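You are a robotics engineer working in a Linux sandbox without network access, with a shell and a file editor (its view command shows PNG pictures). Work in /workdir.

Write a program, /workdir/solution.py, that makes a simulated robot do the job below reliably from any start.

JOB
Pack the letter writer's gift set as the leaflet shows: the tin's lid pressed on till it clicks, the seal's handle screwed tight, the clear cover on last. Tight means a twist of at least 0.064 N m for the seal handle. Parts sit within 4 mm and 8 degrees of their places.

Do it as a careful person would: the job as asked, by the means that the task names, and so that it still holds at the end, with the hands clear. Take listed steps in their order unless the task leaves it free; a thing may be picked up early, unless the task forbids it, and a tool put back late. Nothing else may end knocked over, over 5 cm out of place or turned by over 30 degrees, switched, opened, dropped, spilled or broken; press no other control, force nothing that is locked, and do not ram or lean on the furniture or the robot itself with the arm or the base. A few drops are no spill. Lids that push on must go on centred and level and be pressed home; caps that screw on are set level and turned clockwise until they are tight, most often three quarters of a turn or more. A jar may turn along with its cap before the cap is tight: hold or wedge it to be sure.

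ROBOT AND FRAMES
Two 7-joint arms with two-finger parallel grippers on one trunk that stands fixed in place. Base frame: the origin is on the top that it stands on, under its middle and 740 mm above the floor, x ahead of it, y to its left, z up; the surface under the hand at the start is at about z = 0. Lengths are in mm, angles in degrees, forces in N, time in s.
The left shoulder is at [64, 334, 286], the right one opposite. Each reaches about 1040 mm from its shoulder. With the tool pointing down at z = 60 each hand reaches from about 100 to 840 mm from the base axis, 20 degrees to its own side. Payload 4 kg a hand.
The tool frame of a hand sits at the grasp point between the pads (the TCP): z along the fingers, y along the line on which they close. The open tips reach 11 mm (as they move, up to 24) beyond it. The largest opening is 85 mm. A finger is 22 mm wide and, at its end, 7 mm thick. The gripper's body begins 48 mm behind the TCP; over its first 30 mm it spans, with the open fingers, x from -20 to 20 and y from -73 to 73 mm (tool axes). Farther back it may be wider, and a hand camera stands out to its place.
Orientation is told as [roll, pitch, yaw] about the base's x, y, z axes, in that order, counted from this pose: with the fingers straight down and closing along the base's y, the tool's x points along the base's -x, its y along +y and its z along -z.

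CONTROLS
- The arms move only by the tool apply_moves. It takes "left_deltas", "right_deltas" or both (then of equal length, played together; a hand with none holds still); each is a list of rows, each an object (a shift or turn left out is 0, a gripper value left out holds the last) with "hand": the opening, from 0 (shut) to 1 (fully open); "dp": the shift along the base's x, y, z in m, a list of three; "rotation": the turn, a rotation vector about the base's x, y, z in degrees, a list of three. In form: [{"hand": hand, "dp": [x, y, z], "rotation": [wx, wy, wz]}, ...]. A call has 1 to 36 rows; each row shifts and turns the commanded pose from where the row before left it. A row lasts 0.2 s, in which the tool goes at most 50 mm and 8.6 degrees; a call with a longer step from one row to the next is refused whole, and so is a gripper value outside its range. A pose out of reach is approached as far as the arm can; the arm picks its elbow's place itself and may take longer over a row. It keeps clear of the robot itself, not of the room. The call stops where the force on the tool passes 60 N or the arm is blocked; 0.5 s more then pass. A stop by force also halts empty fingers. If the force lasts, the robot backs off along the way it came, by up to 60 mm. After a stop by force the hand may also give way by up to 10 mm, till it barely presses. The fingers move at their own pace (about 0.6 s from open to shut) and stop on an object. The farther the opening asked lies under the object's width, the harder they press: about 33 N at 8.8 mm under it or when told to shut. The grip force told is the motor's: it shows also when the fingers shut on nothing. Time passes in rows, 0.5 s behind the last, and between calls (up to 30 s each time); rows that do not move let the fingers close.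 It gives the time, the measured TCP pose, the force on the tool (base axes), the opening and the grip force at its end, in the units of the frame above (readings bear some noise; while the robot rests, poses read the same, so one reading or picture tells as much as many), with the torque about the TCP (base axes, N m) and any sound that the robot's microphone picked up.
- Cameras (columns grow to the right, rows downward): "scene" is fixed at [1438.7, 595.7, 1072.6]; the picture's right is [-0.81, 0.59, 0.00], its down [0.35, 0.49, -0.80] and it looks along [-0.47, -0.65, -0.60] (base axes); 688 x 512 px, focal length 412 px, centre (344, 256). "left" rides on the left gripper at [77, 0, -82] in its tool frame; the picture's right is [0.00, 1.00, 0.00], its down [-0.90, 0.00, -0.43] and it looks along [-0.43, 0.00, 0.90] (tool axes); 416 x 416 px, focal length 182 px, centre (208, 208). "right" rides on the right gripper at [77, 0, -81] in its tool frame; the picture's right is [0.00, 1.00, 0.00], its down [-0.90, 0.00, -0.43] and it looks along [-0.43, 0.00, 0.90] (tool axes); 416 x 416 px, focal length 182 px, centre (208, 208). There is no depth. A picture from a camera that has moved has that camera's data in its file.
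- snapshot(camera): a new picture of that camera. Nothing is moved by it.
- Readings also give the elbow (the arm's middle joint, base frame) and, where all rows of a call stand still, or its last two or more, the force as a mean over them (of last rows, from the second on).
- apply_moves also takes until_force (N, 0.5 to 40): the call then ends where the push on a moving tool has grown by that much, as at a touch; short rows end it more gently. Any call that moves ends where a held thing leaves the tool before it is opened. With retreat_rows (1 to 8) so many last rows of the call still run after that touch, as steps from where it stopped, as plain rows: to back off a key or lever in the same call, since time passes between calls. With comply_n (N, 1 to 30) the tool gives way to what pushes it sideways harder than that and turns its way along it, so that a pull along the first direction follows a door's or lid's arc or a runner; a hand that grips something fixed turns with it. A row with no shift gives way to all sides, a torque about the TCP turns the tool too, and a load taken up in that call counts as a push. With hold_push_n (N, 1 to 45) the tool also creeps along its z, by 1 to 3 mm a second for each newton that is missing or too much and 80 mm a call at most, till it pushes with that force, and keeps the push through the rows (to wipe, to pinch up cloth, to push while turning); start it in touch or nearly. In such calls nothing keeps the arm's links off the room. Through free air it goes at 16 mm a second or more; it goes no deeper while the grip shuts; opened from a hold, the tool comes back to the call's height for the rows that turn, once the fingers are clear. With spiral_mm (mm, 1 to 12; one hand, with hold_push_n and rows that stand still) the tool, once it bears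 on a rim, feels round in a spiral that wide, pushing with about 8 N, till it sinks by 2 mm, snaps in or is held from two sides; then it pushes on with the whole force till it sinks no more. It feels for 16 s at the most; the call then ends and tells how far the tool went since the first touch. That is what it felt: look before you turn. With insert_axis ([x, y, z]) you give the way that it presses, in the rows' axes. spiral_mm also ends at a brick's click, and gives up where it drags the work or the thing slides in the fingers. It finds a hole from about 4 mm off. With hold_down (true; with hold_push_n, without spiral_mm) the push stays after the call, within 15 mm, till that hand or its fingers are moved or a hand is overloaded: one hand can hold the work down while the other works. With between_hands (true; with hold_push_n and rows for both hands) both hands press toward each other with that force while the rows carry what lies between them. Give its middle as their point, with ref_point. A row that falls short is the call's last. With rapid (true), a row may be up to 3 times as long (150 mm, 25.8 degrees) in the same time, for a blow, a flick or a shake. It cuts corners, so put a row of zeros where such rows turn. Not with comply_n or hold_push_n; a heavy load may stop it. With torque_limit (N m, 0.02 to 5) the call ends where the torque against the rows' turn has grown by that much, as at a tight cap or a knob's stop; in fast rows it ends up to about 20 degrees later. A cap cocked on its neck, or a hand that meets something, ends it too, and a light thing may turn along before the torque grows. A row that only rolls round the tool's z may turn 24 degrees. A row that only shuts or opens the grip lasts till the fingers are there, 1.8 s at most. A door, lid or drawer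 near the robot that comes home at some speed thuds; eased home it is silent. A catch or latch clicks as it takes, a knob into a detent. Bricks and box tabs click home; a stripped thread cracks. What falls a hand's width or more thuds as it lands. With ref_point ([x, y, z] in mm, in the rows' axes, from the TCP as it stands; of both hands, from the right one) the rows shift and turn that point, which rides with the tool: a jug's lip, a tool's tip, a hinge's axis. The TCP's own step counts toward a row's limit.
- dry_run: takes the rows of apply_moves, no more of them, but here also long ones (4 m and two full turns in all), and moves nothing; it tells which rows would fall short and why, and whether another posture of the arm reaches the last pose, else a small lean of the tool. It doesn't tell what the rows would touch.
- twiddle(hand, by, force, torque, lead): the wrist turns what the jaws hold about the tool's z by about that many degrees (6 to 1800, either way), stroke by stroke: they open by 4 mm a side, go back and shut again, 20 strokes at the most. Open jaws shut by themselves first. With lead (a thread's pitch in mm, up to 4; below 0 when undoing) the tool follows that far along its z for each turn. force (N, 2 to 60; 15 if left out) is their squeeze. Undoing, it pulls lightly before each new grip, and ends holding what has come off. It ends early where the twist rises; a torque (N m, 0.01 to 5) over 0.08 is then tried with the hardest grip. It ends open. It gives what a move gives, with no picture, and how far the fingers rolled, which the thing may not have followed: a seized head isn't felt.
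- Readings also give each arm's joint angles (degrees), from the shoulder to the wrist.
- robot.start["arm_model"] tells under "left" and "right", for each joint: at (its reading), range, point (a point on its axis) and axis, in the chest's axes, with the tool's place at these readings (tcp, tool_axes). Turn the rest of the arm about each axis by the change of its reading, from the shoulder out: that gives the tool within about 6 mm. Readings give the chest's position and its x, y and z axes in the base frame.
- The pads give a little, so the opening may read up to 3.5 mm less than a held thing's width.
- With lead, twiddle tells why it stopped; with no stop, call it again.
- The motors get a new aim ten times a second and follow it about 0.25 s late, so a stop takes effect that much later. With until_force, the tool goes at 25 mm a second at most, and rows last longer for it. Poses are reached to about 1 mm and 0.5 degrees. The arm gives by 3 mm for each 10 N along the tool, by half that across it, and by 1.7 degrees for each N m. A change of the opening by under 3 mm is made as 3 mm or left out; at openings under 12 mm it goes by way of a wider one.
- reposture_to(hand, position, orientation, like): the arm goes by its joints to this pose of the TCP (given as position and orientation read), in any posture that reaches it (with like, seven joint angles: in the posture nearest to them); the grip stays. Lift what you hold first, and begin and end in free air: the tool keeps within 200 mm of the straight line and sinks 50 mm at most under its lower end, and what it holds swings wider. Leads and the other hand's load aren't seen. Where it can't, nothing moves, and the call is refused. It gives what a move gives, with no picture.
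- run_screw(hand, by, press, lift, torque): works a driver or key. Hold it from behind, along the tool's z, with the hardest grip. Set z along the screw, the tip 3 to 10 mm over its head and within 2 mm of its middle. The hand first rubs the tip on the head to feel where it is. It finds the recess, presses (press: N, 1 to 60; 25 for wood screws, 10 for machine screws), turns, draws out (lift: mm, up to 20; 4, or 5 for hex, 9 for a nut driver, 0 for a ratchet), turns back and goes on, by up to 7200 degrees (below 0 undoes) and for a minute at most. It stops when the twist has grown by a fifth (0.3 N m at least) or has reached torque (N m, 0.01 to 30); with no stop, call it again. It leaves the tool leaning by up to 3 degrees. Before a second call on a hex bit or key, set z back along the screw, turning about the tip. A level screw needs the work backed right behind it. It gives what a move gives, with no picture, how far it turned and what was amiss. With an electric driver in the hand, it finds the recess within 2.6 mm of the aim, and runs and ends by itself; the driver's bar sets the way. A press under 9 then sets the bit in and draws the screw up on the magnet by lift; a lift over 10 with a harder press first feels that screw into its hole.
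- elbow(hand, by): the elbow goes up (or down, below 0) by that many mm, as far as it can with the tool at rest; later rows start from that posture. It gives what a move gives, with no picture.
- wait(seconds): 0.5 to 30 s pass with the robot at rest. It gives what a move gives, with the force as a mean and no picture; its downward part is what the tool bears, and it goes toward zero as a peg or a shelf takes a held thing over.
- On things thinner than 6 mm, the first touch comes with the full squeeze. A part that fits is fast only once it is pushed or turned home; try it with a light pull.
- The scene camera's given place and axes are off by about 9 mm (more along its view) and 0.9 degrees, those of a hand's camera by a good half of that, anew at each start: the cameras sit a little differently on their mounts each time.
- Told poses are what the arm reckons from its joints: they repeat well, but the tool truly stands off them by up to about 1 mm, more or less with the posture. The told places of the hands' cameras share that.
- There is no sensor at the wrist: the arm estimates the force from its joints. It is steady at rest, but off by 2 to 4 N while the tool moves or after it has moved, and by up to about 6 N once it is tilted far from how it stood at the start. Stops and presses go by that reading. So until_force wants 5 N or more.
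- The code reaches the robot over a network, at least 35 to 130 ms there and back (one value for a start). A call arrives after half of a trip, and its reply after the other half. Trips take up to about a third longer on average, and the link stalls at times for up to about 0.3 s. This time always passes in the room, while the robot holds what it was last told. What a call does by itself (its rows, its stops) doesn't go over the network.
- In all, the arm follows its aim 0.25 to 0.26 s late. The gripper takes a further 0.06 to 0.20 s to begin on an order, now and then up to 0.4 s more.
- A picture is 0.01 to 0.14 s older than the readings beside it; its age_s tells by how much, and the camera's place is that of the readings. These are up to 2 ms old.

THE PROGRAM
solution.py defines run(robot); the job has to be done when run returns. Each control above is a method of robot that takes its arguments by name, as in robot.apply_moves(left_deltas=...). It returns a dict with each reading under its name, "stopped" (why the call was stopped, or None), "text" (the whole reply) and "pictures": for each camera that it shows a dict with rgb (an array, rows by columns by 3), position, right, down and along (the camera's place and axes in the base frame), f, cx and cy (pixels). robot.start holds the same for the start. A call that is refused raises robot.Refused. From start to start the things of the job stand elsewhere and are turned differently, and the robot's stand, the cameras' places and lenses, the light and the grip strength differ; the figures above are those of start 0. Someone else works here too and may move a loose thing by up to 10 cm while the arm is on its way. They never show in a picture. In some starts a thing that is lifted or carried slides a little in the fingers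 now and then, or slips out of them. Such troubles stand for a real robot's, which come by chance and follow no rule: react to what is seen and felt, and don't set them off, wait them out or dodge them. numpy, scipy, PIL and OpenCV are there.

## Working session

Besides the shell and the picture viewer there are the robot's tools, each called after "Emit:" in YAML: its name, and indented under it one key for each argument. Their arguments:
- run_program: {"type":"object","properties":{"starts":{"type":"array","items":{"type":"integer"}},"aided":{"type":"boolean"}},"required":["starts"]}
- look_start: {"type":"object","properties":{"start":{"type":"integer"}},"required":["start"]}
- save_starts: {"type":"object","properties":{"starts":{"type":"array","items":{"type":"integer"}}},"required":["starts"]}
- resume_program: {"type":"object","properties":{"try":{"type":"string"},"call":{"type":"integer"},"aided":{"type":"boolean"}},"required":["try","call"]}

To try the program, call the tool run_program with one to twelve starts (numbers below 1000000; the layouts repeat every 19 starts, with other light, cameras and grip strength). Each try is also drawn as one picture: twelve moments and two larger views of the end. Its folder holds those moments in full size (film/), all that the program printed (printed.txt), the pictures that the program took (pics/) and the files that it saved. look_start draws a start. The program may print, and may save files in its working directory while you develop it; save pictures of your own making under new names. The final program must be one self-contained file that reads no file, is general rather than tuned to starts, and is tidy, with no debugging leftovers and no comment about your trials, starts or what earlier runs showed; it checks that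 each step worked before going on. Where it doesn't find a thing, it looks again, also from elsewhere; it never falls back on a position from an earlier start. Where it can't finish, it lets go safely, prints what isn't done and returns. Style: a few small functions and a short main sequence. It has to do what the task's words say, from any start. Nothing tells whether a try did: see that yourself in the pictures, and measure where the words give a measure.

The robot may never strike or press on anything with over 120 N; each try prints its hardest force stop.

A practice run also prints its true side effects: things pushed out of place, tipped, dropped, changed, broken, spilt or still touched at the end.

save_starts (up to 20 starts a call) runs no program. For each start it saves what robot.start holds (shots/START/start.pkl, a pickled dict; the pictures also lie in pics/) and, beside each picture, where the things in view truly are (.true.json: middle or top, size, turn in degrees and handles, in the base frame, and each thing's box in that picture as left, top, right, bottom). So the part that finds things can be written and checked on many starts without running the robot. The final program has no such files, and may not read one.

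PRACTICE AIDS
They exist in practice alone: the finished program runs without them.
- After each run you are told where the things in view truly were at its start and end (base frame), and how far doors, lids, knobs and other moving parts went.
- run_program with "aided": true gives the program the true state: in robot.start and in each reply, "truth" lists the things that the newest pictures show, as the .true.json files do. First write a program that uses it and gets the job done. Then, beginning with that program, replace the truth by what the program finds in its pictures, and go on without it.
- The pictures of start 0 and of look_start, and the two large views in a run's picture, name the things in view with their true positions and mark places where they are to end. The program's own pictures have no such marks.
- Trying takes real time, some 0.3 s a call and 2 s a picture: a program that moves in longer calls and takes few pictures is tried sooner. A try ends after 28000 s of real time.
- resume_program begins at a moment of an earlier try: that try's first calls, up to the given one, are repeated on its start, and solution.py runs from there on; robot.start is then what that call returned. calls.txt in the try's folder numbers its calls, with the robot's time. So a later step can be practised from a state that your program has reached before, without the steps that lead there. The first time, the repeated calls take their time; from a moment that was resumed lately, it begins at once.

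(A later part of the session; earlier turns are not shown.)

```bash
cd /workdir/dev; cat p4_parts.py p5_plan.py
```

```text
# ---------------------------------------------------------------- the parts in pictures

LIKE_ENOUGH = 0.55

# How stiffly a fit holds the shifts along and the turns about the base's axes.
RESTING = np.array([0.02, 0.02, 50, 50, 50, 0.02])
FALLEN = np.array([0.05, 0.05, 0.1, 0.06, 0.06, 0.02])
PLUMB = np.array([50, 50, 0.05, 50, 50, 0.3])


class Sight:
    """What one view can tell about one part, without what the given solids hide or what is sunk in a pocket."""

    def __init__(self, view, part, hiding=(), sunk=0.0):
        self.view, self.part = view, part
        self.solids = [np.maximum(solid, [-np.inf, -np.inf, sunk]) for solid in part.shape.solids]
        self.free = view.free & ~view.mask(hiding, 2)
        self.marks = [view.coloured(*group) for group in part.marks]
        self.own = view.coloured(*part.colours, *itertools.chain(*part.marks))
        self.evidence = np.where(self.own, 1.0, np.where(view.coloured("table"), 0.0, 0.45)).astype(np.float32)

    def silhouette(self, pose):
        shape = self.part.shape
        mask = self.view.mask(apply(pose, solid) for solid in self.solids)
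        if shape.hole:
            facing = shape.size[2] * (apply(inv(pose), self.view.eye)[2] > 0)
            mask &= ~self.view.mask([apply(pose, ring(shape.hole, facing))])
        return mask

    def shown(self, pose):
        """The share of the part that would be in view."""
        return within(self.free, self.view.project(apply(pose, np.vstack(self.solids)))).mean()

    def likeness(self, pose, spill=1.5, marked=True):
        """Near 1 if the part's colours fill its silhouette and end at its outline, and if its marks show."""
        mask = self.silhouette(pose)
        inside, around = grown(mask, -1) & self.free, grown(mask, 4) & ~grown(mask, 1) & self.free
        if inside.sum() < 12 or not around.any():
            return 0.0
        lack = marked * sum(max(0.12 - mark[inside].mean(), 0.0) for mark in self.marks)
        return self.evidence[inside].mean() - spill * self.own[around].mean() - 5 * lack

    def edges(self, pose, reach):
        """Pairs points of the part's outline with the steps that the picture shows near them."""
        points, normals = map(np.vstack, zip(*[outline(self.view, solid, pose) for solid in self.solids]))
        pixels = self.view.project(apply(pose, points))
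        if reach > 2:
            found, strength = find_steps(cv2.blur(self.evidence, (3, 3)), pixels, -normals, reach, lambda own: 50 * own)
        else:
            found, strength = find_steps(self.view.rgb, pixels, -normals, reach, contrast)
        good = (strength > 5) & within(self.free, pixels) & ~within(self.silhouette(pose), pixels + 2 * normals)
        return points[good], found[good], normals[good]

    def blobs(self):
        """The middle of each patch of the part's colours, with its area."""
        for mask in (self.own,) if np.array_equal(self.own, self.marks[0]) else (self.own, self.marks[0]):
            patches = grown(grown(mask & self.free, 1), -1).astype(np.uint8)
            for left, top, width, height, area in cv2.connectedComponentsWithStats(patches)[2][1:]:
                if area > 25:
                    yield np.array([left + (width - 1) / 2, top + (height - 1) / 2]), area


def outline(view, solid, pose, count=64):
    """Points of a convex solid that lie on its outline, with their outward normals in the picture."""
    pixels = view.project(apply(pose, solid))
    order = cv2.convexHull(pixels.astype(np.float32), returnPoints=False)[:, 0]
    order = np.r_[order, order[0]]
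    sides = np.diff(pixels[order], axis=0)
    ends = np.r_[0, np.cumsum(np.linalg.norm(sides, axis=1))]
    along = np.arange(0.5, ends[-1], max(ends[-1] / count, 1.5))
    points = np.column_stack([np.interp(along, ends, column) for column in solid[order].T])
    return points, unit(sides[np.searchsorted(ends, along) - 1][:, ::-1] * [1, -1])


def fit_part(sights, pose, stiffness, reaches=(6, 3, 2, 1.5)):
    """The pose near the given one whose outline best matches the pictures."""
    pivot = frame(*sights[0].part.middle(pose))

    def changed(change):
        return nudged(pivot, change) @ inv(pivot) @ pose

    def misses(change):
        moved = changed(change)
        return np.concatenate([((sight.view.project(apply(moved, points)) - found) * normals).sum(1) + change[6]
                               for sight, (points, found, normals) in zip(sights, matches)])

    change = np.zeros(7)    # shift, turn, and by how many pixels the part looks swollen
    for reach in reaches:
        matches = [sight.edges(changed(change), reach) for sight in sights]
        change, _ = solve(misses, change * [1, 1, 1, 1, 1, 1, 0], reach / 2.5, np.r_[stiffness, 1.0])
    return changed(change)


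def resting_poses(part, view, pixel, level):
    """Poses, upright and lying, that put the part on a level where a pixel shows it."""
    shape = part.shape
    attitudes = [frame(yaw=yaw) for yaw in range(0, 360 // shape.turns if shape.turns else 1, 10)]
    if shape is HANDLE or shape.waist and part.last_seen is not None:
        attitudes += [frame(yaw=yaw, pitch=84 if shape is HANDLE else 90) for yaw in range(0, 360, 15)]
    for attitude in attitudes:
        attitude[2, 3] = level - np.vstack(part.solids(attitude))[:, 2].min()
        bulk = apply(attitude, np.vstack(shape.solids).mean(0))
        yield shifted(attitude, *(view.ground(pixel, bulk[2]) - bulk))


def is_upright(pose):
    return tilt(pose) < 30


def judge(sights, pose, stiffness):
    """Fits a pose to the sights that show it; gives (likeness, pose), favouring the upright."""
    sights = [sight for sight in sights if sight.shown(pose) > 0.6]
    if not sights:
        return 0.0, pose
    pose = fit_part(sights, pose, stiffness)
    unusual = not is_upright(pose) and sights[0].part.shape is not HANDLE
    return np.mean([sight.likeness(pose) * (sight.shown(pose) > 0.5) for sight in sights]) - 0.08 * unusual, pose


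def candidates(bench, sights, on_tray):
    """Poses that explain patches of the part's colours, as (likeness, pose)."""
    part, stiffness = sights[0].part, FALLEN if on_tray and len(sights) > 1 else RESTING
    finds = [] if part.pose is None else [judge(sights, part.pose, stiffness)]
    for sight in sights:
        for pixel, area in sight.blobs():
            spot = sight.view.ground(pixel, 20.0)
            local = apply(inv(bench.tray), spot)[:2]
            if np.any(local != np.clip(local, *WORK_AREA)) or (on_tray and bench.beside_tray(spot) > 25):
                continue
            poses = [pose for level in ((POCKET_FLOOR, TRAY_TOP, 28) if on_tray else (0,))
                     for pose in resting_poses(part, sight.view, pixel, level)]
            if not 0.12 < area / max(sight.silhouette(poses[0]).sum(), 1) < 4:
                continue
            if len(sights) > 1 and any(gap(poses[0], pose) < 8 and likeness > 0.8 for likeness, pose in finds):
                continue
            for upright in (True, False):
                ranked = sorted((pose for pose in poses if is_upright(pose) == upright), key=sight.likeness)
                finds += [judge(sights, pose, stiffness) for pose in ranked[-2:] if sight.likeness(pose) > 0.2]
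    return finds


def hiding(bench, part, on_tray=False):
    """The solids whose pixels say nothing about a part."""
    others = [other for other in bench.known() if other is not part and not (on_tray and other in bench.beneath(part))]
    return [*bench.fixtures(), bench.post_solid(), *[bench.tray_solid()] * (not on_tray),
            *[solid for other in others for solid in other.solids()]]


def find_parts(bench, parts, views, on_tray=False):
    """Gives each of the parts the best pose that no better match takes; the cover first, as it hides others."""
    for group in ([part for part in parts if part.shape is COVER], [part for part in parts if part.shape is not COVER]):
        finds = [(likeness, part, pose) for part in group for likeness, pose in
                 candidates(bench, [Sight(view, part, hiding(bench, part, on_tray)) for view in views], on_tray)]
        for part in group:
            part.lose()
        for likeness, part, pose in sorted(finds, key=lambda find: -find[0]):
            taken = any(other.pose is not None and np.linalg.norm(other.middle() - part.middle(pose)) < 20
                        for other in group)
            if likeness > LIKE_ENOUGH and part.pose is None and not taken:
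                part.pose = pose


# ---------------------------------------------------------------- free room and ways through it

MARGIN_COSTS = {14.0: 0.0, 8.0: 0.4, 4.0: 1.6, 1.5: 5.0}
HEADROOM, TALLEST = 19.0, 280.0


class Terrain:
    """The height of all that stands on the table, as one map for each margin kept round things."""
    CORNER, CELLS = np.array([-400, -1000]), (1600, 2000)

    def __init__(self, bench, leave_out=()):
        solids = bench.fixtures() + [solid + [0, 0, 1.5] for part in bench.known() if part not in leave_out
                                     for solid in part.solids()]
        self.unknown = max([part.shape.size[2] + 2.0 for part in bench.missing()], default=0.0)
        if bench.leaflet is None:
            self.unknown = TALLEST
        else:
            beyond = apply(bench.tray, block(900, 300, TALLEST) + [0, WORK_AREA[1][1] + 195, 0])
            solids += [bench.tray_solid(), bench.post_solid(), beyond]
        self.maps = {margin: np.zeros(self.CELLS, np.float32) for margin in MARGIN_COSTS}
        for solid in sorted(solids, key=lambda solid: solid[:, 2].max()):
            hull = cv2.convexHull(np.round((solid[:, :2] - self.CORNER)[:, ::-1] * 8).astype(np.int32))
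            for margin, heights in self.maps.items():
                cv2.fillConvexPoly(heights, hull, solid[:, 2].max(), shift=3)
                cv2.polylines(heights, [hull], True, solid[:, 2].max(), round(2 * margin), shift=3)

    def lack(self, points, margin=14.0, floor=0.0):
        """How far the points have to rise to be on top of everything."""
        rows, columns = np.clip(np.round(points[:, :2] - self.CORNER), 0, np.subtract(self.CELLS, 1)).astype(int).T
        return np.max(np.maximum(self.maps[margin][rows, columns], floor) - points[:, 2])

    def cramp(self, hand, pose, opening):
        """How tight it is for the hand at a pose; infinite where it would touch."""
        points = hand.hull(pose, opening)
        return next((cost for margin, cost in MARGIN_COSTS.items() if self.lack(points, margin) < 0), np.inf)

    def safe_height(self, hand, pose, load):
        """How high the tool has to travel here; an empty hand keeps above where any small part might be."""
        points = hand.hull(pose, load.width if load else hand.jaws)
        if load:
            length, width, height = load.part.shape.size
            sides = [np.linspace(-size / 2, size / 2, int(size / 20) + 2) for size in (length, width)]
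            points = np.vstack([points, apply(pose @ load.hold, lattice(*sides, (0, 0.7 * height)))])
        return pose[2, 3] + HEADROOM + self.lack(points, floor=max(self.unknown, 0.0 if load else 50.0))

    def hover(self, hand, pose, load=None):
        return at_height(pose, max(self.safe_height(hand, pose, load), pose[2, 3]))

    def routes(self, hand, start, goal, load=None):
        """Ways straight up, across and straight down to the goal, the shortest and lowest first."""
        found = []
        for bulge in (0, 70, -70, 150, -150, 250):
            poses = hand.swing(start, goal, bulge, CAREFUL if load else BRISK)
            heights = maximum_filter1d([self.safe_height(hand, pose, load) for pose in poses], 3)
            heights = np.minimum(np.maximum.accumulate(heights), np.maximum.accumulate(heights[::-1])[::-1])
            poses = [at_height(pose, max(height, pose[2, 3])) for pose, height in zip(poses, heights)]
            if all(map(hand.reaches, poses[1:])):
                way = [*poses[:1] * 2 * bool(poses[0][2, 3] > start[2, 3] + 1), *poses[1:],
                       *[poses[-1], goal] * bool(poses[-1][2, 3] > goal[2, 3] + 0.01)]
                length = sum(np.linalg.norm((b - a)[:3, 3]) for a, b in itertools.pairwise([start, *way]))
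                found.append((length + 4 * bool(load) * heights.mean(), way))
        return [way for _, way in sorted(found, key=lambda option: option[0])]


def make_way(bench, hand=None):
    """Sends all hands but the given one back to their own sides."""
    for other in bench.hands:
        if other is not hand and np.linalg.norm((other.pose - other.home)[:3, 3]) > 10:
            follow(other, Terrain(bench).routes(other, other.aim, other.home))


def follow(hand, routes):
    way = next(filter(hand.can_follow, routes), None)
    if way is None:
        raise Trouble(f"the {hand.side} hand has no way there")
    hand.move(*way)


def travel(bench, hand, goal):
    make_way(bench, hand)
    follow(hand, Terrain(bench).routes(hand, hand.aim, goal))


def carry(bench, hand, target):
    """Brings the held part over a pose, clear of all that is there."""
    terrain = Terrain(bench, [hand.load.part])
    goal = terrain.hover(hand, target @ inv(hand.load.hold), hand.load)
    follow(hand, terrain.routes(hand, hand.aim, goal, hand.load))


def look_at(bench, spot, height, hands=None, yaw=None):
    """A picture of a spot from above, with the tool at about the given height and yaw."""
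    terrain, options = Terrain(bench), []
    for hand, rise, turn, slant in itertools.product(hands or bench.hands, (0, 40, 90), range(-180, 180, 20), (0, 60)):
        pose = frame(*spot[:2], height + rise, (yaw or 0.0) + turn) @ frame(CAMERA_AHEAD - slant) @ DOWN
        cost = hand.strain(pose) + rise / 40 + slant / 30 + gap(hand.pose, pose) / 500
        if np.isfinite(cost) and terrain.safe_height(hand, pose, None) < pose[2, 3] + 6:
            options.append((cost + (yaw is not None) * abs(turn) / 40, hand, pose))
    for _, hand, pose in sorted(options, key=lambda option: option[0])[:10]:
        make_way(bench, hand)
        way = next(filter(hand.can_follow, terrain.routes(hand, hand.aim, pose)[:2]), None)
        if way:
            hand.move(*way)
            return hand.look()
    raise Trouble("no hand can look there")


# ---------------------------------------------------------------- choosing a grip

@dataclass
class Plan:
    hand: Hand
    grasp: np.ndarray       # the tool's pose
    width: float
    target: np.ndarray      # the part's pose at the end
    direct: bool            # whether that is its place in the tray


def grasps(part):
    """Tool poses that take the part between the pads, as (cost, pose, width)."""
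    shape, pose = part.shape, part.pose
    if is_upright(pose):
        yaws = range(0, 360, 90 if len(shape.widths) > 1 else 30)
        sides = [(heading(pose[:, 0]) + yaw, shape.widths[yaw // 90 % len(shape.widths)]) for yaw in yaws]
        middle, leans = apply(pose, [0, 0, shape.pinch + 5]), (0, -15, 15, -30, 30)
        tips = middle[2] - 5
    else:
        sides = [(heading(pose[:, 2]) + yaw, shape.widths[0]) for yaw in (0, 180)]
        middle, leans = apply(pose, [0, 0, shape.waist]), (-50, -42, -34, -26, -12, 0, 12, 26, 40, 50, 60)
        tips = middle[2] - min(shape.widths[0] / 2 - 1.5, 11)
    for (yaw, width), lean, shallower in itertools.product(sides, leans, (0, 3.5)):
        depth = (middle[2] - tips - shallower - 11 * np.sin(np.radians(abs(lean)))) / np.cos(np.radians(lean))
        cost = 2 * (shallower + width / min(shape.widths)) + is_upright(pose) * abs(lean) / 5
        yield cost, frame(*middle, yaw, lean) @ DOWN @ frame(z=depth - tip_reach(width)), width


def over_tray(pose, width):
    """The tool pose, raised if need be so that the fingertips stay off the tray's top."""
    return shifted(pose, z=max(TRAY_TOP + 1.3 - apply(pose, finger_points(width))[:, 2].min(), 0.0))


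def ranked_plans(bench, part, hands, targets, direct):
    """All ways to take the part to one of the targets, the best first."""
    around, there = Terrain(bench, [part]), Terrain(bench, [part, *bench.beneath(part) * direct])
    steepest = 5 if direct and part.shape is HANDLE else 35 if direct else 66
    found = []
    for hand, (cost, grasp, width) in itertools.product(hands, grasps(part)):
        cost += max(hand.strain(grasp), hand.strain(shifted(grasp, z=100))) + gap(hand.pose, grasp) / 1000
        cost += around.cramp(hand, grasp, width + 10)
        cost += 2 * sum(plan.hand is hand and np.abs(plan.grasp - grasp)[:3, :3].max() < 0.2 for plan in part.failed)
        for target in targets if np.isfinite(cost) else ():
            end = target @ inv(part.pose) @ grasp
            end = over_tray(end, width) if direct else end
            yaw, lean, roll = tool_angles(end)
            if abs(roll) < 25 and abs(lean) < steepest and np.isfinite(hand.strain(end)):
                extra = hand.strain(end) + there.cramp(hand, end, width + 6) + gap(grasp, end) / 500 + abs(roll) / 3
                extra += max(abs(lean), abs(tool_angles(grasp)[1])) / 10 + abs(wrap(yaw - tool_angles(grasp)[0])) / 300
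                found.append((cost + extra, Plan(hand, grasp, width, target, direct)))
    return [plan for cost, plan in sorted(found, key=lambda option: option[0]) if np.isfinite(cost)]


def is_feasible(bench, part, plan):
    """Whether the arm can go through the whole of a plan."""
    hand, hold, terrain = plan.hand, inv(plan.grasp) @ part.pose, Terrain(bench, [part])
    make_way(bench, hand)
    there = terrain.routes(hand, hand.aim, plan.grasp)
    onward = terrain.routes(hand, plan.grasp, plan.target @ inv(hold), Load(part, plan.width, hold))
    return bool(there and onward) and hand.can_follow(there[0] + onward[0])


def free_spots(bench, part):
    """Roomy spots on the table between the part and the tray."""
    terrain, radius = Terrain(bench, [part]), max(part.shape.size[:2]) / 2 + 22
    disc = np.vstack([ring(share * radius, 1.0) for share in (0.2, 0.6, 1.0)])
    spots = [spot for spot in apply(bench.tray, lattice(np.arange(-60, 181, 30), np.arange(-360, 421, 30), [0]))
             if terrain.lack(spot + disc) < 0]
    spots.sort(key=lambda spot: np.linalg.norm(spot - part.middle()) + np.linalg.norm(spot - bench.tray[:3, 3]))
    return spots[:18:3]


def options(bench, part, hands, stage):
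    """A choice of plans that bring the part into its place (stage 0), or to a free spot, upright (1) or as it lies (2)."""
    if stage == 0:
        turns = part.shape.turns or 12
        return ranked_plans(bench, part, hands, [bench.place(part) @ frame(yaw=360 * i / turns) for i in range(turns)], True)[:8]
    attitude = np.eye(4)
    if stage == 2:
        attitude = shifted(part.pose, *-part.middle()[:2], -np.vstack(part.solids())[:, 2].min())
    targets = [frame(*spot, yaw) @ attitude for spot in free_spots(bench, part) for yaw in range(0, 360, 45)]
    return ranked_plans(bench, part, hands, targets, False)[:60:4]


def plan_move(bench, part, hands=None):
    """The most useful move that the arm can make and that leads on to the next."""
    for stage in (0, 1) if is_upright(part.pose) and not is_on_tray(bench, part) else (1, 2):
        for plan in options(bench, part, hands or bench.hands, stage):
            leads_on = stage == 0 or options(bench, replace(part, pose=plan.target), bench.hands, stage - 1)
            if leads_on and is_feasible(bench, part, plan):
                return plan
    part.lose()
    raise Trouble("no hand can take it where it lies")
```

```bash
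cd /workdir/dev; cat p6_job.py; cat main.py stress.py
```

```text
# ---------------------------------------------------------------- looking round

RIMS_FITTING = 0.5

# Spots in the tray's frame, with the tool's height: to calibrate from, to see it all, and to search closely.
CALIBRATION = (40, -80, 170), (60, 90, 200), (0, 0, 110), (30, -70, 170)
OVERVIEW = (100, -300, 220), (130, -30, 220), (110, 220, 220), (80, 400, 220), (-110, 330, 220)
COMBING = [(x, y, 160) for x in (200, 30, -170) for y in range(-400, 500, 210)[::1 if x != 30 else -1]]


def looks(bench, spots, hands=None, yaws=itertools.repeat(None)):
    """Pictures of those of the spots (x, y and the tool's height) that a hand can look at."""
    for spot, yaw in zip(spots, yaws):
        with suppress(Trouble):
            yield look_at(bench, spot, spot[2], hands, yaw)


def refit_tray(bench, view, enough=RIMS_FITTING):
    """Follows the tray if it has shifted a little; tells whether the picture shows it there."""
    solids = [apply(part.pose, solid) for part in bench.known() for solid in part.shape.solids] + [bench.post_solid()]
    fits = []
    for change in lattice((0, -5, 5), (0, -5, 5), (0, -3, 3)):
        fits.append(fit_tray([view], nudged(bench.tray, level_change(*change)), (4, 2.5, 1.5), hiding=solids))
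        if fits[-1][2] > 0.75:
            break
    tray, _, share = max(fits, key=lambda fit: fit[2])
    if share > enough:
        bench.move_tray(tray)
    return share > enough


def find_tray(bench, views):
    """Finds the tray wherever it is, in the given pictures or else from higher up; returns the picture."""
    before = bench.tray
    for view in itertools.chain(views, looks(bench, [(x, y, 330) for x in (430, 600) for y in (-100, 150, -330)])):
        bench.move_tray(search_tray(view))
        if refit_tray(bench, view, RIMS_FITTING if view.hand.mount.any() else 0.3):
            return view
        bench.move_tray(before)
    raise Trouble("the tray is nowhere to be seen")


def calibrate(bench, hand):
    """Finds how the hand's camera sits, from views of the tray with the wrist turned different ways."""
    for rise in (0, 20, 50):
        outward = heading(bench.tray[:3, 3] - hand.shoulder) + 180.0
        yaws = outward + np.copysign(1, hand.last_joint) * np.array([100, 35, -30, -95])
        spots = apply(bench.tray, np.multiply(CALIBRATION, [1, -np.sign(hand.shoulder[1]), 1]))
        views = list(looks(bench, spots + [0, 0, rise], [hand], yaws))
        if len(views) > 1:
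            tray, mount, share = fit_tray(views, bench.tray, (10, 8, 5, 3, 2, 1.5), hand.mount)
            if share > 0.7:
                bench.tray, hand.mount, hand.table_colour = tray, mount, table_colour(views, tray)
                return views
        find_tray(bench, reversed(views))
    raise Trouble(f"the {hand.side} camera could not be calibrated")


def get_bearings(bench, pictures):
    """Finds the tray and the leaflet, calibrates both cameras and looks for all parts."""
    view = find_tray(bench, [View(pictures[hand.side], hand) for hand in reversed(bench.hands)])
    view.hand.table_colour = table_colour([view], bench.tray)
    bench.leaflet = find_leaflet([view], bench.tray)
    views = [view for hand in bench.hands for view in calibrate(bench, hand)]
    bench.leaflet = find_leaflet(views, bench.tray)
    search(bench, bench.parts)


def search(bench, parts):
    """Looks for parts round where they last were, then over the whole table, then more closely."""
    last = [part.last_seen for part in parts if part.last_seen is not None]
    nearby = [[*spot[:2] + side * bench.tray[:2, 1], 140] for spot in last for side in (-45, 45)]
    views = []
    for spots in (nearby, apply(bench.tray, OVERVIEW), apply(bench.tray, COMBING)):
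        views += looks(bench, spots)
        if views:
            find_parts(bench, bench.missing(), views)
            if any(bench.beside_tray(spot) < 50 and spot[2] > TRAY_TOP for spot in last):
                refit_tray(bench, views[0])
                find_parts(bench, [part for part in parts if part.pose is None], views, on_tray=True)
        if all(part.pose is not None for part in parts):
            return


def is_on_tray(bench, part):
    return bench.beside_tray(part.middle()) < 25 and np.vstack(part.solids())[:, 2].min() > 5


def look_closely(bench, part, plan):
    """Measures the part and its neighbours from straight above."""
    expected = part.middle()
    view = look_at(bench, expected, 150 if part.shape is COVER else 75 + expected[2], [plan.hand], tool_angles(plan.grasp)[0])
    if is_on_tray(bench, part):
        part.pose = fit_part([Sight(view, part, hiding(bench, part, True))], part.pose, RESTING)
        return
    near = [other for other in bench.known() if not other.packed and np.linalg.norm(other.middle() - expected) < 150
            and Sight(view, other, hiding(bench, other)).shown(other.pose) > 0.7]
    find_parts(bench, near + bench.missing(), [view])
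    if part.pose is None or np.linalg.norm(part.middle() - expected) > 20:
        raise Trouble("it is not where it was")


# ---------------------------------------------------------------- handling a part

ATTEMPTS = 7
SEATED = 2.0        # stopped farther over its place than this, a part has caught on a rim
THREAD = 1000.0     # degrees that the handle turns, at least, before it is tight
NUDGES = (0, 0), (1, 0), (-1, 0), (0, 1), (0, -1), (2, 0), (-2, 0)


def is_still_there(bench, hand, part):
    """Whether a new picture from where the hand is agrees with the part's pose."""
    on_tray = is_on_tray(bench, part)
    sight = Sight(hand.look(), part, hiding(bench, part, on_tray))
    pose = fit_part([sight], part.pose, PLUMB if on_tray else RESTING)
    return sight.shown(pose) < 0.4 or gap(pose, part.pose) < 5.5 and sight.likeness(pose, marked=False) > 0.4


def pick(bench, part, plan):
    """Takes the part, making sure that it is still there and that the fingers have it."""
    hand = plan.hand
    hand.jaws = plan.width + 10
    tips = apply(plan.grasp, finger_points(plan.width))[:, 2].min()
    travel(bench, hand, shifted(plan.grasp, z=np.vstack(part.solids())[:, 2].max() + 8 - tips))
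    if not is_still_there(bench, hand, part):
        part.lose()
        raise Trouble("it is no longer there")
    if hand.feel(plan.grasp) > 3:
        raise Trouble("something is in the fingers' way")
    hand.grip(plan.width - 9)
    if not -5 < hand.opening - plan.width < 3:
        raise Trouble("the fingers missed it")
    hold = inv(plan.grasp) @ part.pose
    hold[::2, 3] = (inv(hand.pose) @ part.pose)[::2, 3]     # across the fingers, they centre it
    hand.load = Load(part, plan.width, hold)


def insert(bench, hand, seat):
    """Lowers the held part into its seat on the tray; where it meets a rim, lifts it and tries a little aside."""
    load = hand.load
    carry(bench, hand, bench.tray @ seat)
    above = hand.aim[2, 3]
    for nudge in NUDGES:
        if not refit_tray(bench, hand.look()):
            raise Trouble("the tray is not where it was")
        end = bench.tray @ seat @ inv(load.hold) @ frame(*nudge)
        if hand.feel(at_height(end, above - 5)) < 2:
            hand.feel(over_tray(shifted(end, z=-3), load.width))
        if hand.pose[2, 3] - over_tray(end, load.width)[2, 3] < SEATED:
            return
        hand.move(at_height(hand.aim, above))
    raise Trouble("it does not go in")


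def set_down(bench, hand, target):
    """Stands the held part at a pose and lets go."""
    carry(bench, hand, target)
    hand.feel(shifted(target, z=-4) @ inv(hand.load.hold))
    part = hand.load.part
    let_go(bench, hand)
    part.pose = target


def let_go(bench, hand):
    """Opens the fingers a little and lifts them clear."""
    hand.load = None
    if hand.jaws < hand.opening + 3:
        hand.grip(hand.opening + 6)
    hand.move(Terrain(bench).hover(hand, shifted(hand.aim, z=15)))


def screw_tight(hand):
    """Turns the held handle until the twist is well past tight; a stop before the thread's end is tried again."""
    hand.load, turned, was_tight = None, 0.0, False
    for _ in range(5):
        text = hand.call("twiddle", hand=hand.side, by=1440, force=15, torque=0.1, lead=1.0)["text"]
        hand.aim, hand.jaws = hand.pose, hand.opening
        rolled, tight = float(re.search(r"rolled: ([-\d.]+)", text)[1]), "rose to the torque" in text
        turned += rolled
        if tight and (turned > THREAD or was_tight and rolled < 20):
            return
        was_tight = tight
    raise Trouble("it does not get tight")


def press_home(bench, hand, lid):
    """Presses on the lid's middle with the shut fingertips, harder and harder, until it clicks."""
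    hand.grip(0)
    top = frame(*bench.place(lid)[:2, 3], lid.place[2] + lid.shape.size[2] + tip_reach(0), tool_angles(hand.aim)[0]) @ DOWN
    hand.move(shifted(top, z=10))
    hand.feel(shifted(top, z=-6))
    for force in (15, 25, 35, 45):
        if not hand.clicked:
            hand.play([hand.aim] * 10, hold_push_n=force)
    hand.play([shifted(hand.aim, z=40)])
    hand.aim = hand.pose
    if not hand.clicked:
        raise Trouble("it does not click")


def sits_in_place(bench, hand, part):
    """Whether a picture from where the hand is shows the part in its place."""
    view = hand.look()
    before = bench.tray
    refit_tray(bench, view)
    part.pose = bench.tray @ inv(before) @ part.pose
    sight = Sight(view, part, [bench.post_solid()] * (part.shape is ROLL), max(TRAY_TOP - part.place[2], 0.0))
    return sight.likeness(part.pose, spill=0.0) > LIKE_ENOUGH


def put_in(bench, part, plan):
    """Seats the held part, fastens it if it is the handle or the lid, and checks it."""
    hand, origin, seat = plan.hand, part.pose, inv(bench.tray) @ plan.target
    hand.clicked = False
    try:
        insert(bench, hand, seat)
    except Trouble:
        if hand.load:
            set_down(bench, hand, origin)
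            find_tray(bench, looks(bench, apply(bench.tray, [(0, 0, 220)])))
        raise
    part.pose = bench.tray @ seat
    if part.shape is HANDLE:
        screw_tight(hand)
        part.pose = shifted(part.pose, z=-3)
    let_go(bench, hand)
    if part.shape is LID:
        press_home(bench, hand, part)
    part.packed = sits_in_place(bench, hand, part)
    if not part.packed:
        part.lose()
        raise Trouble("it does not sit in its place")


def free_hands(bench):
    """Sets down whatever a hand still holds, and lifts the fingers from among the things."""
    for hand in bench.hands:
        if hand.load:
            with suppress(Trouble):
                hand.feel(shifted(hand.aim, z=-hand.load.part.pose[2, 3] - 3))
        if hand.load or Terrain(bench).safe_height(hand, hand.aim, None) > hand.aim[2, 3] + 10:
            let_go(bench, hand)


def pack(bench, part):
    """Finds the part and brings it to its place, by way of a free spot if it must be stood up or passed on."""
    for _ in range(ATTEMPTS):
        if part.packed or not all(other.packed for other in bench.beneath(part)):
            return
        plan = None
        try:
            free_hands(bench)
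            if part.pose is None:
                search(bench, [part])
            if part.pose is None:
                return print(f"{part.name}: not found")
            plan = plan_move(bench, part)
            look_closely(bench, part, plan)
            plan = plan_move(bench, part, [plan.hand])
            pick(bench, part, plan)
            if plan.direct:
                put_in(bench, part, plan)
            else:
                set_down(bench, plan.hand, plan.target)
        except Trouble as trouble:
            print(f"{part.name}: {trouble}")
            part.failed += [plan] if plan else []


def run(robot):
    bench = Bench([Hand(robot, side) for side in ("left", "right")])
    *contents, cover = bench.parts
    try:
        get_bearings(bench, robot.start["pictures"])
        for part in contents * 2:
            pack(bench, part)
        if all(part.packed for part in contents):
            pack(bench, cover)
        free_hands(bench)
        make_way(bench)
    except Trouble as trouble:
        print(trouble)
    undone = [part.name for part in bench.parts if not part.packed]
    print("Not packed: " + ", ".join(undone) if undone else "The gift set is packed.")

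import rec as _rec, traceback as _tb, time as _time
_log=_rec.log; _R={}
def _err(part,pose=None):
    t=_R['r'].truth.get(part.name); pose=part.pose if pose is None else pose
    if t is None or pose is None: return None
    d=part.middle(pose)-np.array(t['centre']); sh=part.shape; a=0
    if t['tilt']<20 and sh.turns: a=wrap((heading(pose[:,0])-t['yaw']-(90 if sh in (STICK,COVER) else 0))*sh.turns)/sh.turns
    return np.r_[d,a].round(1).tolist(), t['tilt']
def _true(b,p):
    t=_R['r'].truth.get(p.name)
    return t and ('true',apply(inv(b.tray),t['centre']).round(0).tolist(),t['tilt'],'fit tilt',p.pose is not None and round(tilt(p.pose)))
def _wrap(name,after=None,tag=None):
    f=globals()[name]
    def g(*a,**k):
        r=_R['r']; old=r.tag
        if tag: r.tag=tag
        try: out=f(*a,**k)
        finally: r.tag=old
        if after: after(out,*a,**k)
        return out
    globals()[name]=g
_wrap('calibrate',lambda o,b,h:_log('CAL',h.side,h.mount.round(2),b.tray[:2,3].round(2),round(heading(b.tray[:,0]),2),0),'cal')
_wrap('search',lambda o,b,ps:_log('SEARCH',*[f'\n     {p.name} {_err(p)}' for p in ps],*[_true(b,p) for p in ps if len(ps)==1]),'survey')
_wrap('plan_move',lambda o,b,p,*a:_log('PLAN',p.name,o.hand.side,'w',o.width,'direct',o.direct,tool_angles(o.grasp).round(0),o.grasp[:3,3].round(1)))
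_wrap('look_closely',lambda o,b,p,pl:_log('   close',p.name,_err(p)),'close')
_wrap('is_still_there',lambda o,b,h,p:_log('   still',o,_err(p)),'sighted')
_wrap('pick',lambda o,b,p,pl:_log('   hold',pl.hand.load.hold[:3,3].round(1)))
_wrap('refit_tray',lambda o,b,v,*a:_log('   tray',o,b.tray[:2,3].round(1).tolist(),round(heading(b.tray[:,0]),1),'load',v.hand.load and _err(v.hand.load.part)))
_wrap('insert',None,'above')
_wrap('sits_in_place',lambda o,b,h,p:_log('   SITS',p.name,o,_err(p)),'placed')
_like=Sight.likeness
def _likeness(s,pose,*a,**k):
    out=_like(s,pose,*a,**k)
    if _R['r'].tag in('sighted','placed'): _log('   like',round(out,2),'shown',round(s.shown(pose),2))
    return out
Sight.likeness=_likeness
_feel=Hand.feel
def _f(s,pose):
    out=_feel(s,pose); _log('   felt',(s.pose-pose)[:3,3].round(1)); return out
Hand.feel=_f
_print=print
def print(*a): _print(*a); _log('PRINT',*a)
_run=run
def run(robot):
    _R['r']=_rec.Rec(robot)
    try: _run(_R['r'])
    except Exception: _log(_tb.format_exc()); raise

# practice only: opens the fingers on the way now and then, to exercise the recovery
import random as _random
_S={'rng':None,'on':False,'count':{}}
_carry=carry
def carry(bench,hand,target):
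    if _S['rng'] is None: _S['rng']=_random.Random(int(abs(bench.tray[0,3])*1000)+int(_time.time()))
    n=hand.load.part.name; c=_S['count']
    _S['on']=c.get(n,0)<1 and _S['rng'].random()<CHANCE(hand.load.part) and bench.beside_tray(target[:3,3])<0
    if _S['on']: c[n]=c.get(n,0)+1; _S['bench']=bench
    try: _carry(bench,hand,target)
    finally: _S['on']=False
_call=Hand.call
def _c(s,control,**kw):
    k=s.side+'_deltas'
    if _S['on'] and k in kw and s.load:
        rows=kw[k]; P=(s.pose@s.load.hold)[:3,3]+np.cumsum([r['dp'] for r in rows],axis=0)*1000
        near=[i for i,p in enumerate(P) if _S['bench'].beside_tray(p)<(110 if s.load.part.shape is COVER else 10)]
        if near:
            i=_S['rng'].choice(near); _S['on']=False
            rows=[dict(r) for r in rows[:i+2]]
            for r in rows[i:]: r['hand']=(s.load.width+5)/85
            _log('PRINT DROP',s.load.part.name,apply(inv(_S['bench'].tray),P[i]).round(0))
            rep=dict(s.robot.apply_moves(**{k:rows})); s.read(rep); s.aim=s.pose
            load=s.load; load.part.pose=s.pose@load.hold; load.part.lose(); s.load=None; s.grip(load.width+6)
            raise Trouble('dropped on purpose')
    return _call(s,control,**kw)
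Hand.call=_c
CHANCE=lambda p:{STICK:.2,BOTTLE:.25,ROLL:.3,COVER:0.0}.get(p.shape,.4)
```

```bash
cd /workdir; ls pics | head -50; ls runs; cat dev/leaf.py; cat dev/ed.py; cat dev/t30.py; cat dev/mkfalls.py; cat dev/falls.py
```

```text
a.png
a14.png
a7.png
b.png
002_start0
003_start0
004_start0
005_start0
006_start0
007_start0
008_start0
009_start15
009_start4
009_start9
010_start0
010_start15
010_start7
011_start0
012_start0
013_start11
013_start14
013_start17
013_start2
013_start4
013_start8
014_start1
014_start10
014_start3
014_start5
014_start6
014_start9
015_start12
015_start13
015_start16
015_start18
from u import *
import glob
fs=sorted(glob.glob('../runs/003_start0/pics/0*_right.png'))[1:10]
O=np.array([277.,-255,0]); e1=np.array([-9,430,0.]);e1/=np.linalg.norm(e1); e2=np.array([-0.46,-0.01,0.888])
res=0.3
A,B=np.meshgrid(np.arange(-10,445,res),np.arange(310,-10,-res))
X=O+A[...,None]*e1+B[...,None]*e2
best=np.zeros(A.shape); out=np.zeros(A.shape+(3,),np.uint8)
for f in fs:
    p=pic(f); uv=proj(p,X).astype(np.float32)-.5
    w=(X-p['position'])@p['along']
    ok=(uv[...,0]>1)&(uv[...,0]<414)&(uv[...,1]>1)&(uv[...,1]<245)&(w>0)
    im=cv2.remap(p['rgb'],uv[...,0],uv[...,1],cv2.INTER_CUBIC)
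    sc=ok/np.linalg.norm(X-p['position'],axis=-1)
    m=sc>best; out[m]=im[m]; best=np.maximum(best,sc)
save(out,'/tmp/a.png')
def sub(f,a,b,n=1):
    s=open('/workdir/dev/'+f).read(); assert s.count(a)>=1,(f,a); assert n!=1 or s.count(a)==1,(f,a,s.count(a)); open('/workdir/dev/'+f,'w').write(s.replace(a,b))
def func(f,name,new,end=None):
    import re
    s=open('/workdir/dev/'+f).read(); m=re.search(r'^( *)def '+name+r'\(',s,re.M); ind=m.group(1)
    e=re.compile(r'\n+(?= {0,%d}\S)'%len(ind)).search(s,s.index('\n',m.start())+1)
    j=e.start() if e else len(s.rstrip('\n'))
    open('/workdir/dev/'+f,'w').write(s[:m.start()]+new.strip('\n')+s[j:])
from data import *
import sys,time,lib
def case(key,d):
    V=[]
    for pic,side,rep,mount,col in d['views']:
        h=mkhand(side,rep,mount); h.table_colour=col; V.append(View(pic,h))
    b=Bench([mkhand(s,u.load(0),np.zeros(6)) for s in ('left','right')]); b.tray=d['tray']; b.leaflet=d['leaflet']
    for p in b.parts:
        if p.name==key[1]: part=p
        elif p.name in d['truth']: p.pose=tpose(d['truth'][p.name],p)
        else: p.pose=frame(2000,2000)
    part.last_seen=np.array(d['truth'][part.name]['centre'])+[15,-10,30.]; refit_tray(b,V[0])
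    return b,part,V
if __name__=='__main__':
  D=pickle.load(open('falls.pkl','rb')); bad=0; ims=[]; lab=[]; T=time.time()
  for key,d in D.items():
    if len(sys.argv)>1 and not any(a in key[1] or a in key[0] for a in sys.argv[1:]): continue
    b,p,V=case(key,d); t=d['truth'][p.name]; t0=time.time(); find_fallen(b,p,V)
    loc=apply(inv(b.tray),t['centre']).round(0)
    if p.pose is None: print(key[0],key[2],p.name,'NOT FOUND',loc,t['tilt']); bad+=1; pose=None
    else:
        e=p.middle()-t['centre']; dt=tilt(p.pose)-t['tilt']; pose=p.pose
        if np.abs(e).max()>3.5 or abs(dt)>12: bad+=1; print(key[0],key[2],p.name,len(V),'err',e.round(1),'tilt',round(tilt(p.pose)),'true',t['tilt'],loc)
        else: continue
    for v in (V+V)[:3]:
        c=tuple(map(float,v.project(np.array(t['centre'],float)))); crop=lambda a:cv2.resize(cv2.getRectSubPix(a.astype(np.float32),(90,90),c),(200,200),interpolation=cv2.INTER_CUBIC); im=crop(v.rgb)
        if pose is not None: m=crop(Sight(v,p).silhouette(pose))>.5; im[m&~grown(m,-1)]=(255,0,255)
        ims.append(im); lab.append(f'{key[0][-2:]} {key[2]} {t["tilt"]}')
  print('bad',bad,'of',len(D),'time',round(time.time()-T))
  if ims: tile(ims[:36],'a.png',6,1,lab)
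from falls import *
import sys,os
D=pickle.load(open('falls.pkl','rb')) if os.path.exists('falls.pkl') else {}
for run in sys.argv[1:]:
    F=falls(run); ks={k for f in F for k in f[1][:3]+f[2]}; i=iter(range(10**6))
    W=load_run(run,lambda m:next(i) in ks or m['tag']=='cal'); V={v.k:v for v in W}; b=mkbench(W)
    for name,S,C in F:
        if not S: continue
        views=[V[k] for k in (S[:3] if int(run[:3])>15 else S[:2]+(C if len(S)==2 else []))]
        truth=views[-1].meta['truth']
        D[run,name,S[0]]=dict(tray=b.tray,leaflet=b.leaflet,truth=truth,views=[(dict(v.meta['pic'],rgb=np.array(Image.open(v.file).convert('RGB'))),v.meta['side'],v.meta['rep'],v.hand.mount,v.hand.table_colour) for v in views])
pickle.dump(D,open('falls.pkl','wb')); print(len(D))
from data import *
import re
def falls(run):
    """(part name, first last_seen, list of snap indices of the search + close look)"""
    L=open(glob.glob(f'/workdir/runs/{run}')[0]+'/log.txt').read().split('\n'); out=[]; cur=None
    for l in L:
        m=re.match(r'PRINT (.*): (dropped on purpose|it slipped)',l)
        if m: cur=(m[1],[],[]); out.append(cur); continue
        if cur is None: continue
        m=re.match(r'#\d+ snap (\d+) \w+ (\w+)',l)
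        if m and m[2]=='survey' and not cur[2]: cur[1].append(int(m[1]))
        elif m and m[2]=='close': cur[2].append(int(m[1])); cur=None
        elif l.startswith('PRINT'): cur=None
    return out
if __name__=='__main__':
    import sys
    ims=[];lab=[]
    for run in sys.argv[1:]:
        F=falls(run); ks={k for f in F for k in f[1][:2]+f[2]}; i=iter(range(10**6))
        V={v.k:v for v in load_run(run,lambda m:next(i) in ks)}
        for name,S,C in F:
            t=V[S[0]].meta['truth'][name]
            if t['tilt']<10 and t['foot_top_z'][0]<3: continue
            print(run,name,{k:t[k] for k in t if k not in('name','box','size')})
            for k in (S[:2]+C+S)[:3]:
                v=V.get(k,V[S[0]]); c=v.project(np.array(t['centre'],float)); ims.append(cv2.resize(cv2.getRectSubPix(v.rgb,(90,90),tuple(map(float,c))),(160,160),interpolation=cv2.INTER_CUBIC)); lab.append(f"{run[-2:]} {name[:9]} {t['tilt']}")
    tile(ims,'a.png',9,1,lab)
```

```bash
cd /workdir/dev; python3 leaf.py; cat data.py rec.py u.py; cat brief.sh ev.sh
```

```text
import glob,pickle,types
from lib import *
from PIL import Image
import u
class H: pass
def mkhand(side,rep,mount):
    h=H(); r,p,y=rep[side+'_orientation']; h.pose=frame(*rep[side+'_position'],y,p,r)@DOWN; h.opening=rep[side+'_opening']; h.mount=np.array(mount,float); h.side=side; h.shoulder=np.array([60,330 if side=="left" else -330,286.]); return h
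def cals(run):
    out={}
    for l in open(f'{run}/log.txt'):
        if l.startswith('CAL'):
            w=l.replace('[',' ').replace(']',' ').split(); n=[float(x) for x in w[2:]]
            out[w[1]]=(np.array(n[:6]),frame(n[6],n[7],0,n[8]))
    return out
def load_run(run,pick=lambda m:True):
    run=glob.glob(f'/workdir/runs/{run}*')[0]
    f=sorted((x for x in glob.glob(run+'/pics/*.png') if '/000_' not in x),key=lambda x:int(x.split('/')[-1].split('_')[0])); meta=pickle.load(open(run+'/meta.pkl','rb')); c=cals(run); V=[]
    for k,(x,m) in enumerate(zip(f,meta)):
        if not pick(m): continue
        v=View(dict(m['pic'],rgb=np.array(Image.open(x).convert('RGB'))),mkhand(m['side'],m['rep'],c[m['side']][0])); v.meta=m; v.file=x; v.k=k; v.tray=c[m['side']][1]; V.append(v)
    for side in c:
        W=[View(dict(m['pic'],rgb=np.array(Image.open(x).convert('RGB'))),mkhand(side,m['rep'],c[side][0])) for x,m in zip(f,meta) if m['tag']=='cal' and m['side']==side]
        col=table_colour(W,c[side][1])
        for v in V:
            if v.hand.side==side: v.hand.table_colour=col
    return V
def start_views(s):
    st=u.load(s); return [View(st['pictures'][k],mkhand(k,st,np.zeros(6))) for k in ('left','right')]
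def tpose(t,part):
    c=np.array(t['centre']); h=t['size'][2]; yaw=t['yaw']+(90 if part.shape in (STICK,COVER) else 0)
    if t['tilt']<20: return frame(c[0],c[1],t['foot_top_z'][0],yaw)
    return frame(*c,yaw,-t['tilt'])@frame(z=-h/2)
def tile(ims,out,cols,scale=1,labels=None):
    ims=[cv2.resize(np.clip(i,0,255).astype(np.uint8),None,fx=scale,fy=scale,interpolation=cv2.INTER_CUBIC if scale>1 else cv2.INTER_AREA) for i in ims]
    h=max(i.shape[0] for i in ims); w=max(i.shape[1] for i in ims); S=np.zeros((-(-len(ims)//cols)*h,cols*w,3),np.uint8)
    for k,i in enumerate(ims):
        if i.ndim==2: i=np.dstack([i]*3)
        i=np.ascontiguousarray(i)
        if labels: cv2.putText(i,str(labels[k]),(2,12),0,0.42,(255,255,0),1)
        S[k//cols*h:k//cols*h+i.shape[0],k%cols*w:k%cols*w+i.shape[1]]=i
    Image.fromarray(S).save('/workdir/pics/'+out)
def mkbench(V):
    b=Bench([mkhand(s,u.load(0),np.zeros(6)) for s in ('left','right')]); b.tray=V[-1].tray; b.leaflet=find_leaflet([v for v in V if v.meta['tag']=='cal'],b.tray); return b
def err(part,t):
    T=tpose(t,part); d=part.middle()-np.array(t['centre']); sh=part.shape
    if t['tilt']>20 or tilt(part.pose)>20: a=np.degrees(np.arccos(np.clip(T[:3,2]@part.pose[:3,2],-1,1)))
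    elif sh.turns: a=wrap((heading(part.pose[:,0])-heading(T[:,0]))*sh.turns)/sh.turns
    else: a=0
    return np.r_[d,a]
import pickle, time, numpy as np
def log(*a):
    with open('log.txt','a') as f: print(*a,file=f)
class Rec:
    """Development wrapper: logs calls and keeps the truth beside each picture."""
    def __init__(s,r): s.r=r; s.start=r.start; s.Refused=r.Refused; s.truth={}; s.meta=[]; s.tag=''; s.n=0; s.last=r.start; s.upd(r.start); s.t0=time.time()
    def upd(s,rep):
        for t in rep.get('truth') or []: s.truth[t['name'].replace('small ','')]=t
    def __getattr__(s,name):
        f=getattr(s.r,name)
        def g(**kw):
            t=time.time()
            try: rep=f(**kw)
            except s.Refused as e: log('REFUSED',name,e); raise
            s.upd(rep)
            if name!='dry_run': s.n+=1
            if name=='snapshot':
                c=kw['camera']; s.meta.append(dict(tag=s.tag,side=c,n=s.n,truth=dict(s.truth),rep={k:v for k,v in s.last.items() if k not in('pictures','truth','text')},pic={k:v for k,v in rep['pictures'][c].items() if k!='rgb'}))
                pickle.dump(s.meta,open('meta.pkl','wb')); log(f'#{s.n} snap {len(s.meta)-1} {c} {s.tag}')
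            elif name=='dry_run': log('   dry',list(kw)[0][:5],rep['text'][:260].replace('\n',' | '),f'{time.time()-t:.1f}')
            else:
                s.last=rep
                side=kw.get('hand') or ('left' if 'left_deltas' in kw else 'right'); rows=kw.get(side+'_deltas',[])
                extra=[l for l in rep['text'].split('\n') if not l.startswith(('left','right','chest','clock'))]
                log(f"#{s.n} [{rep['clock']:.0f}|{time.time()-s.t0:.0f}] {name[:5]} {side} n={len(rows)} { {k:v for k,v in kw.items() if 'deltas' not in k and k!='hand'} or ''} p={rep[side+'_position']} o={rep[side+'_orientation']} F={rep[side+'_wrist_force']} op={rep[side+'_opening']} g={rep[side+'_gripper_force']} q={[round(q) for q in rep[side+'_joint angles']]} {' | '.join(extra)}")
            return rep
        return g
import pickle, json, numpy as np, cv2
from PIL import Image
def load(s): return pickle.load(open(f'/workdir/shots/{s}/start.pkl','rb'))
def truth(s): return {t['name']:t for t in json.load(open(f'/workdir/shots/{s}/pics/000_scene.true.json'))['things']}
def ray(p,u,v):
    return np.array(p['along'])+np.array(p['right'])*(u-p['cx'])/p['f']+np.array(p['down'])*(v-p['cy'])/p['f']
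def hit(p,u,v,z=0):
    r=ray(p,u,v); o=np.array(p['position']); return o+r*(z-o[2])/r[2]
def proj(p,X):
    d=np.asarray(X,float)-np.array(p['position']); w=d@np.array(p['along'])
    return np.stack([p['cx']+p['f']*(d@np.array(p['right']))/w,p['cy']+p['f']*(d@np.array(p['down']))/w],-1)
def ortho(p,x0,x1,y0,y1,z=0,res=1):
    X,Y=np.meshgrid(np.arange(x0,x1,res),np.arange(y0,y1,res),indexing='ij')
    uv=proj(p,np.stack([X,Y,np.full(X.shape,z)],-1)).astype(np.float32)-0.5
    return cv2.remap(p['rgb'],uv[...,0],uv[...,1],cv2.INTER_CUBIC)
def pic(path):
    p=json.load(open(path[:-4]+'.json')); p={k:(np.array(v) if isinstance(v,list) else v) for k,v in p.items()}
    p['rgb']=np.array(Image.open(path).convert('RGB')); return p
def save(a,name): Image.fromarray(np.ascontiguousarray(a).astype(np.uint8)).save(name)
grep -v -E '^(#|   dry)' $1/log.txt | cut -c1-200 | awk '/^PLAN/{printf "\n%s",$0;next} /^(PRINT|CAL|SEARCH|Trace)/{printf "\n%s",$0;next} {sub(/^ +/,""); printf " ; %s",$0}' | sed 's/np.float64//g; s/  */ /g; s/\[ /[/g; s/, /,/g'
# usage: ev.sh run part : the story of one part
sh brief.sh ../runs/$1 | sed 's/tray True \[[^]]*\] [-0-9.]* //g; s/ load None ;//g; s/like [-0-9.]* shown [0-9.]* ; still/still/g; s/direct //' | grep -E "^(PLAN|PRINT|PRINT DROP|SEARCH ;) $2" | sed "s/$2//g" | awk '/^PLAN/&&/; close/{sub(/^.*; close/,"  close")} {print}' | cut -c1-${3:-330}
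```

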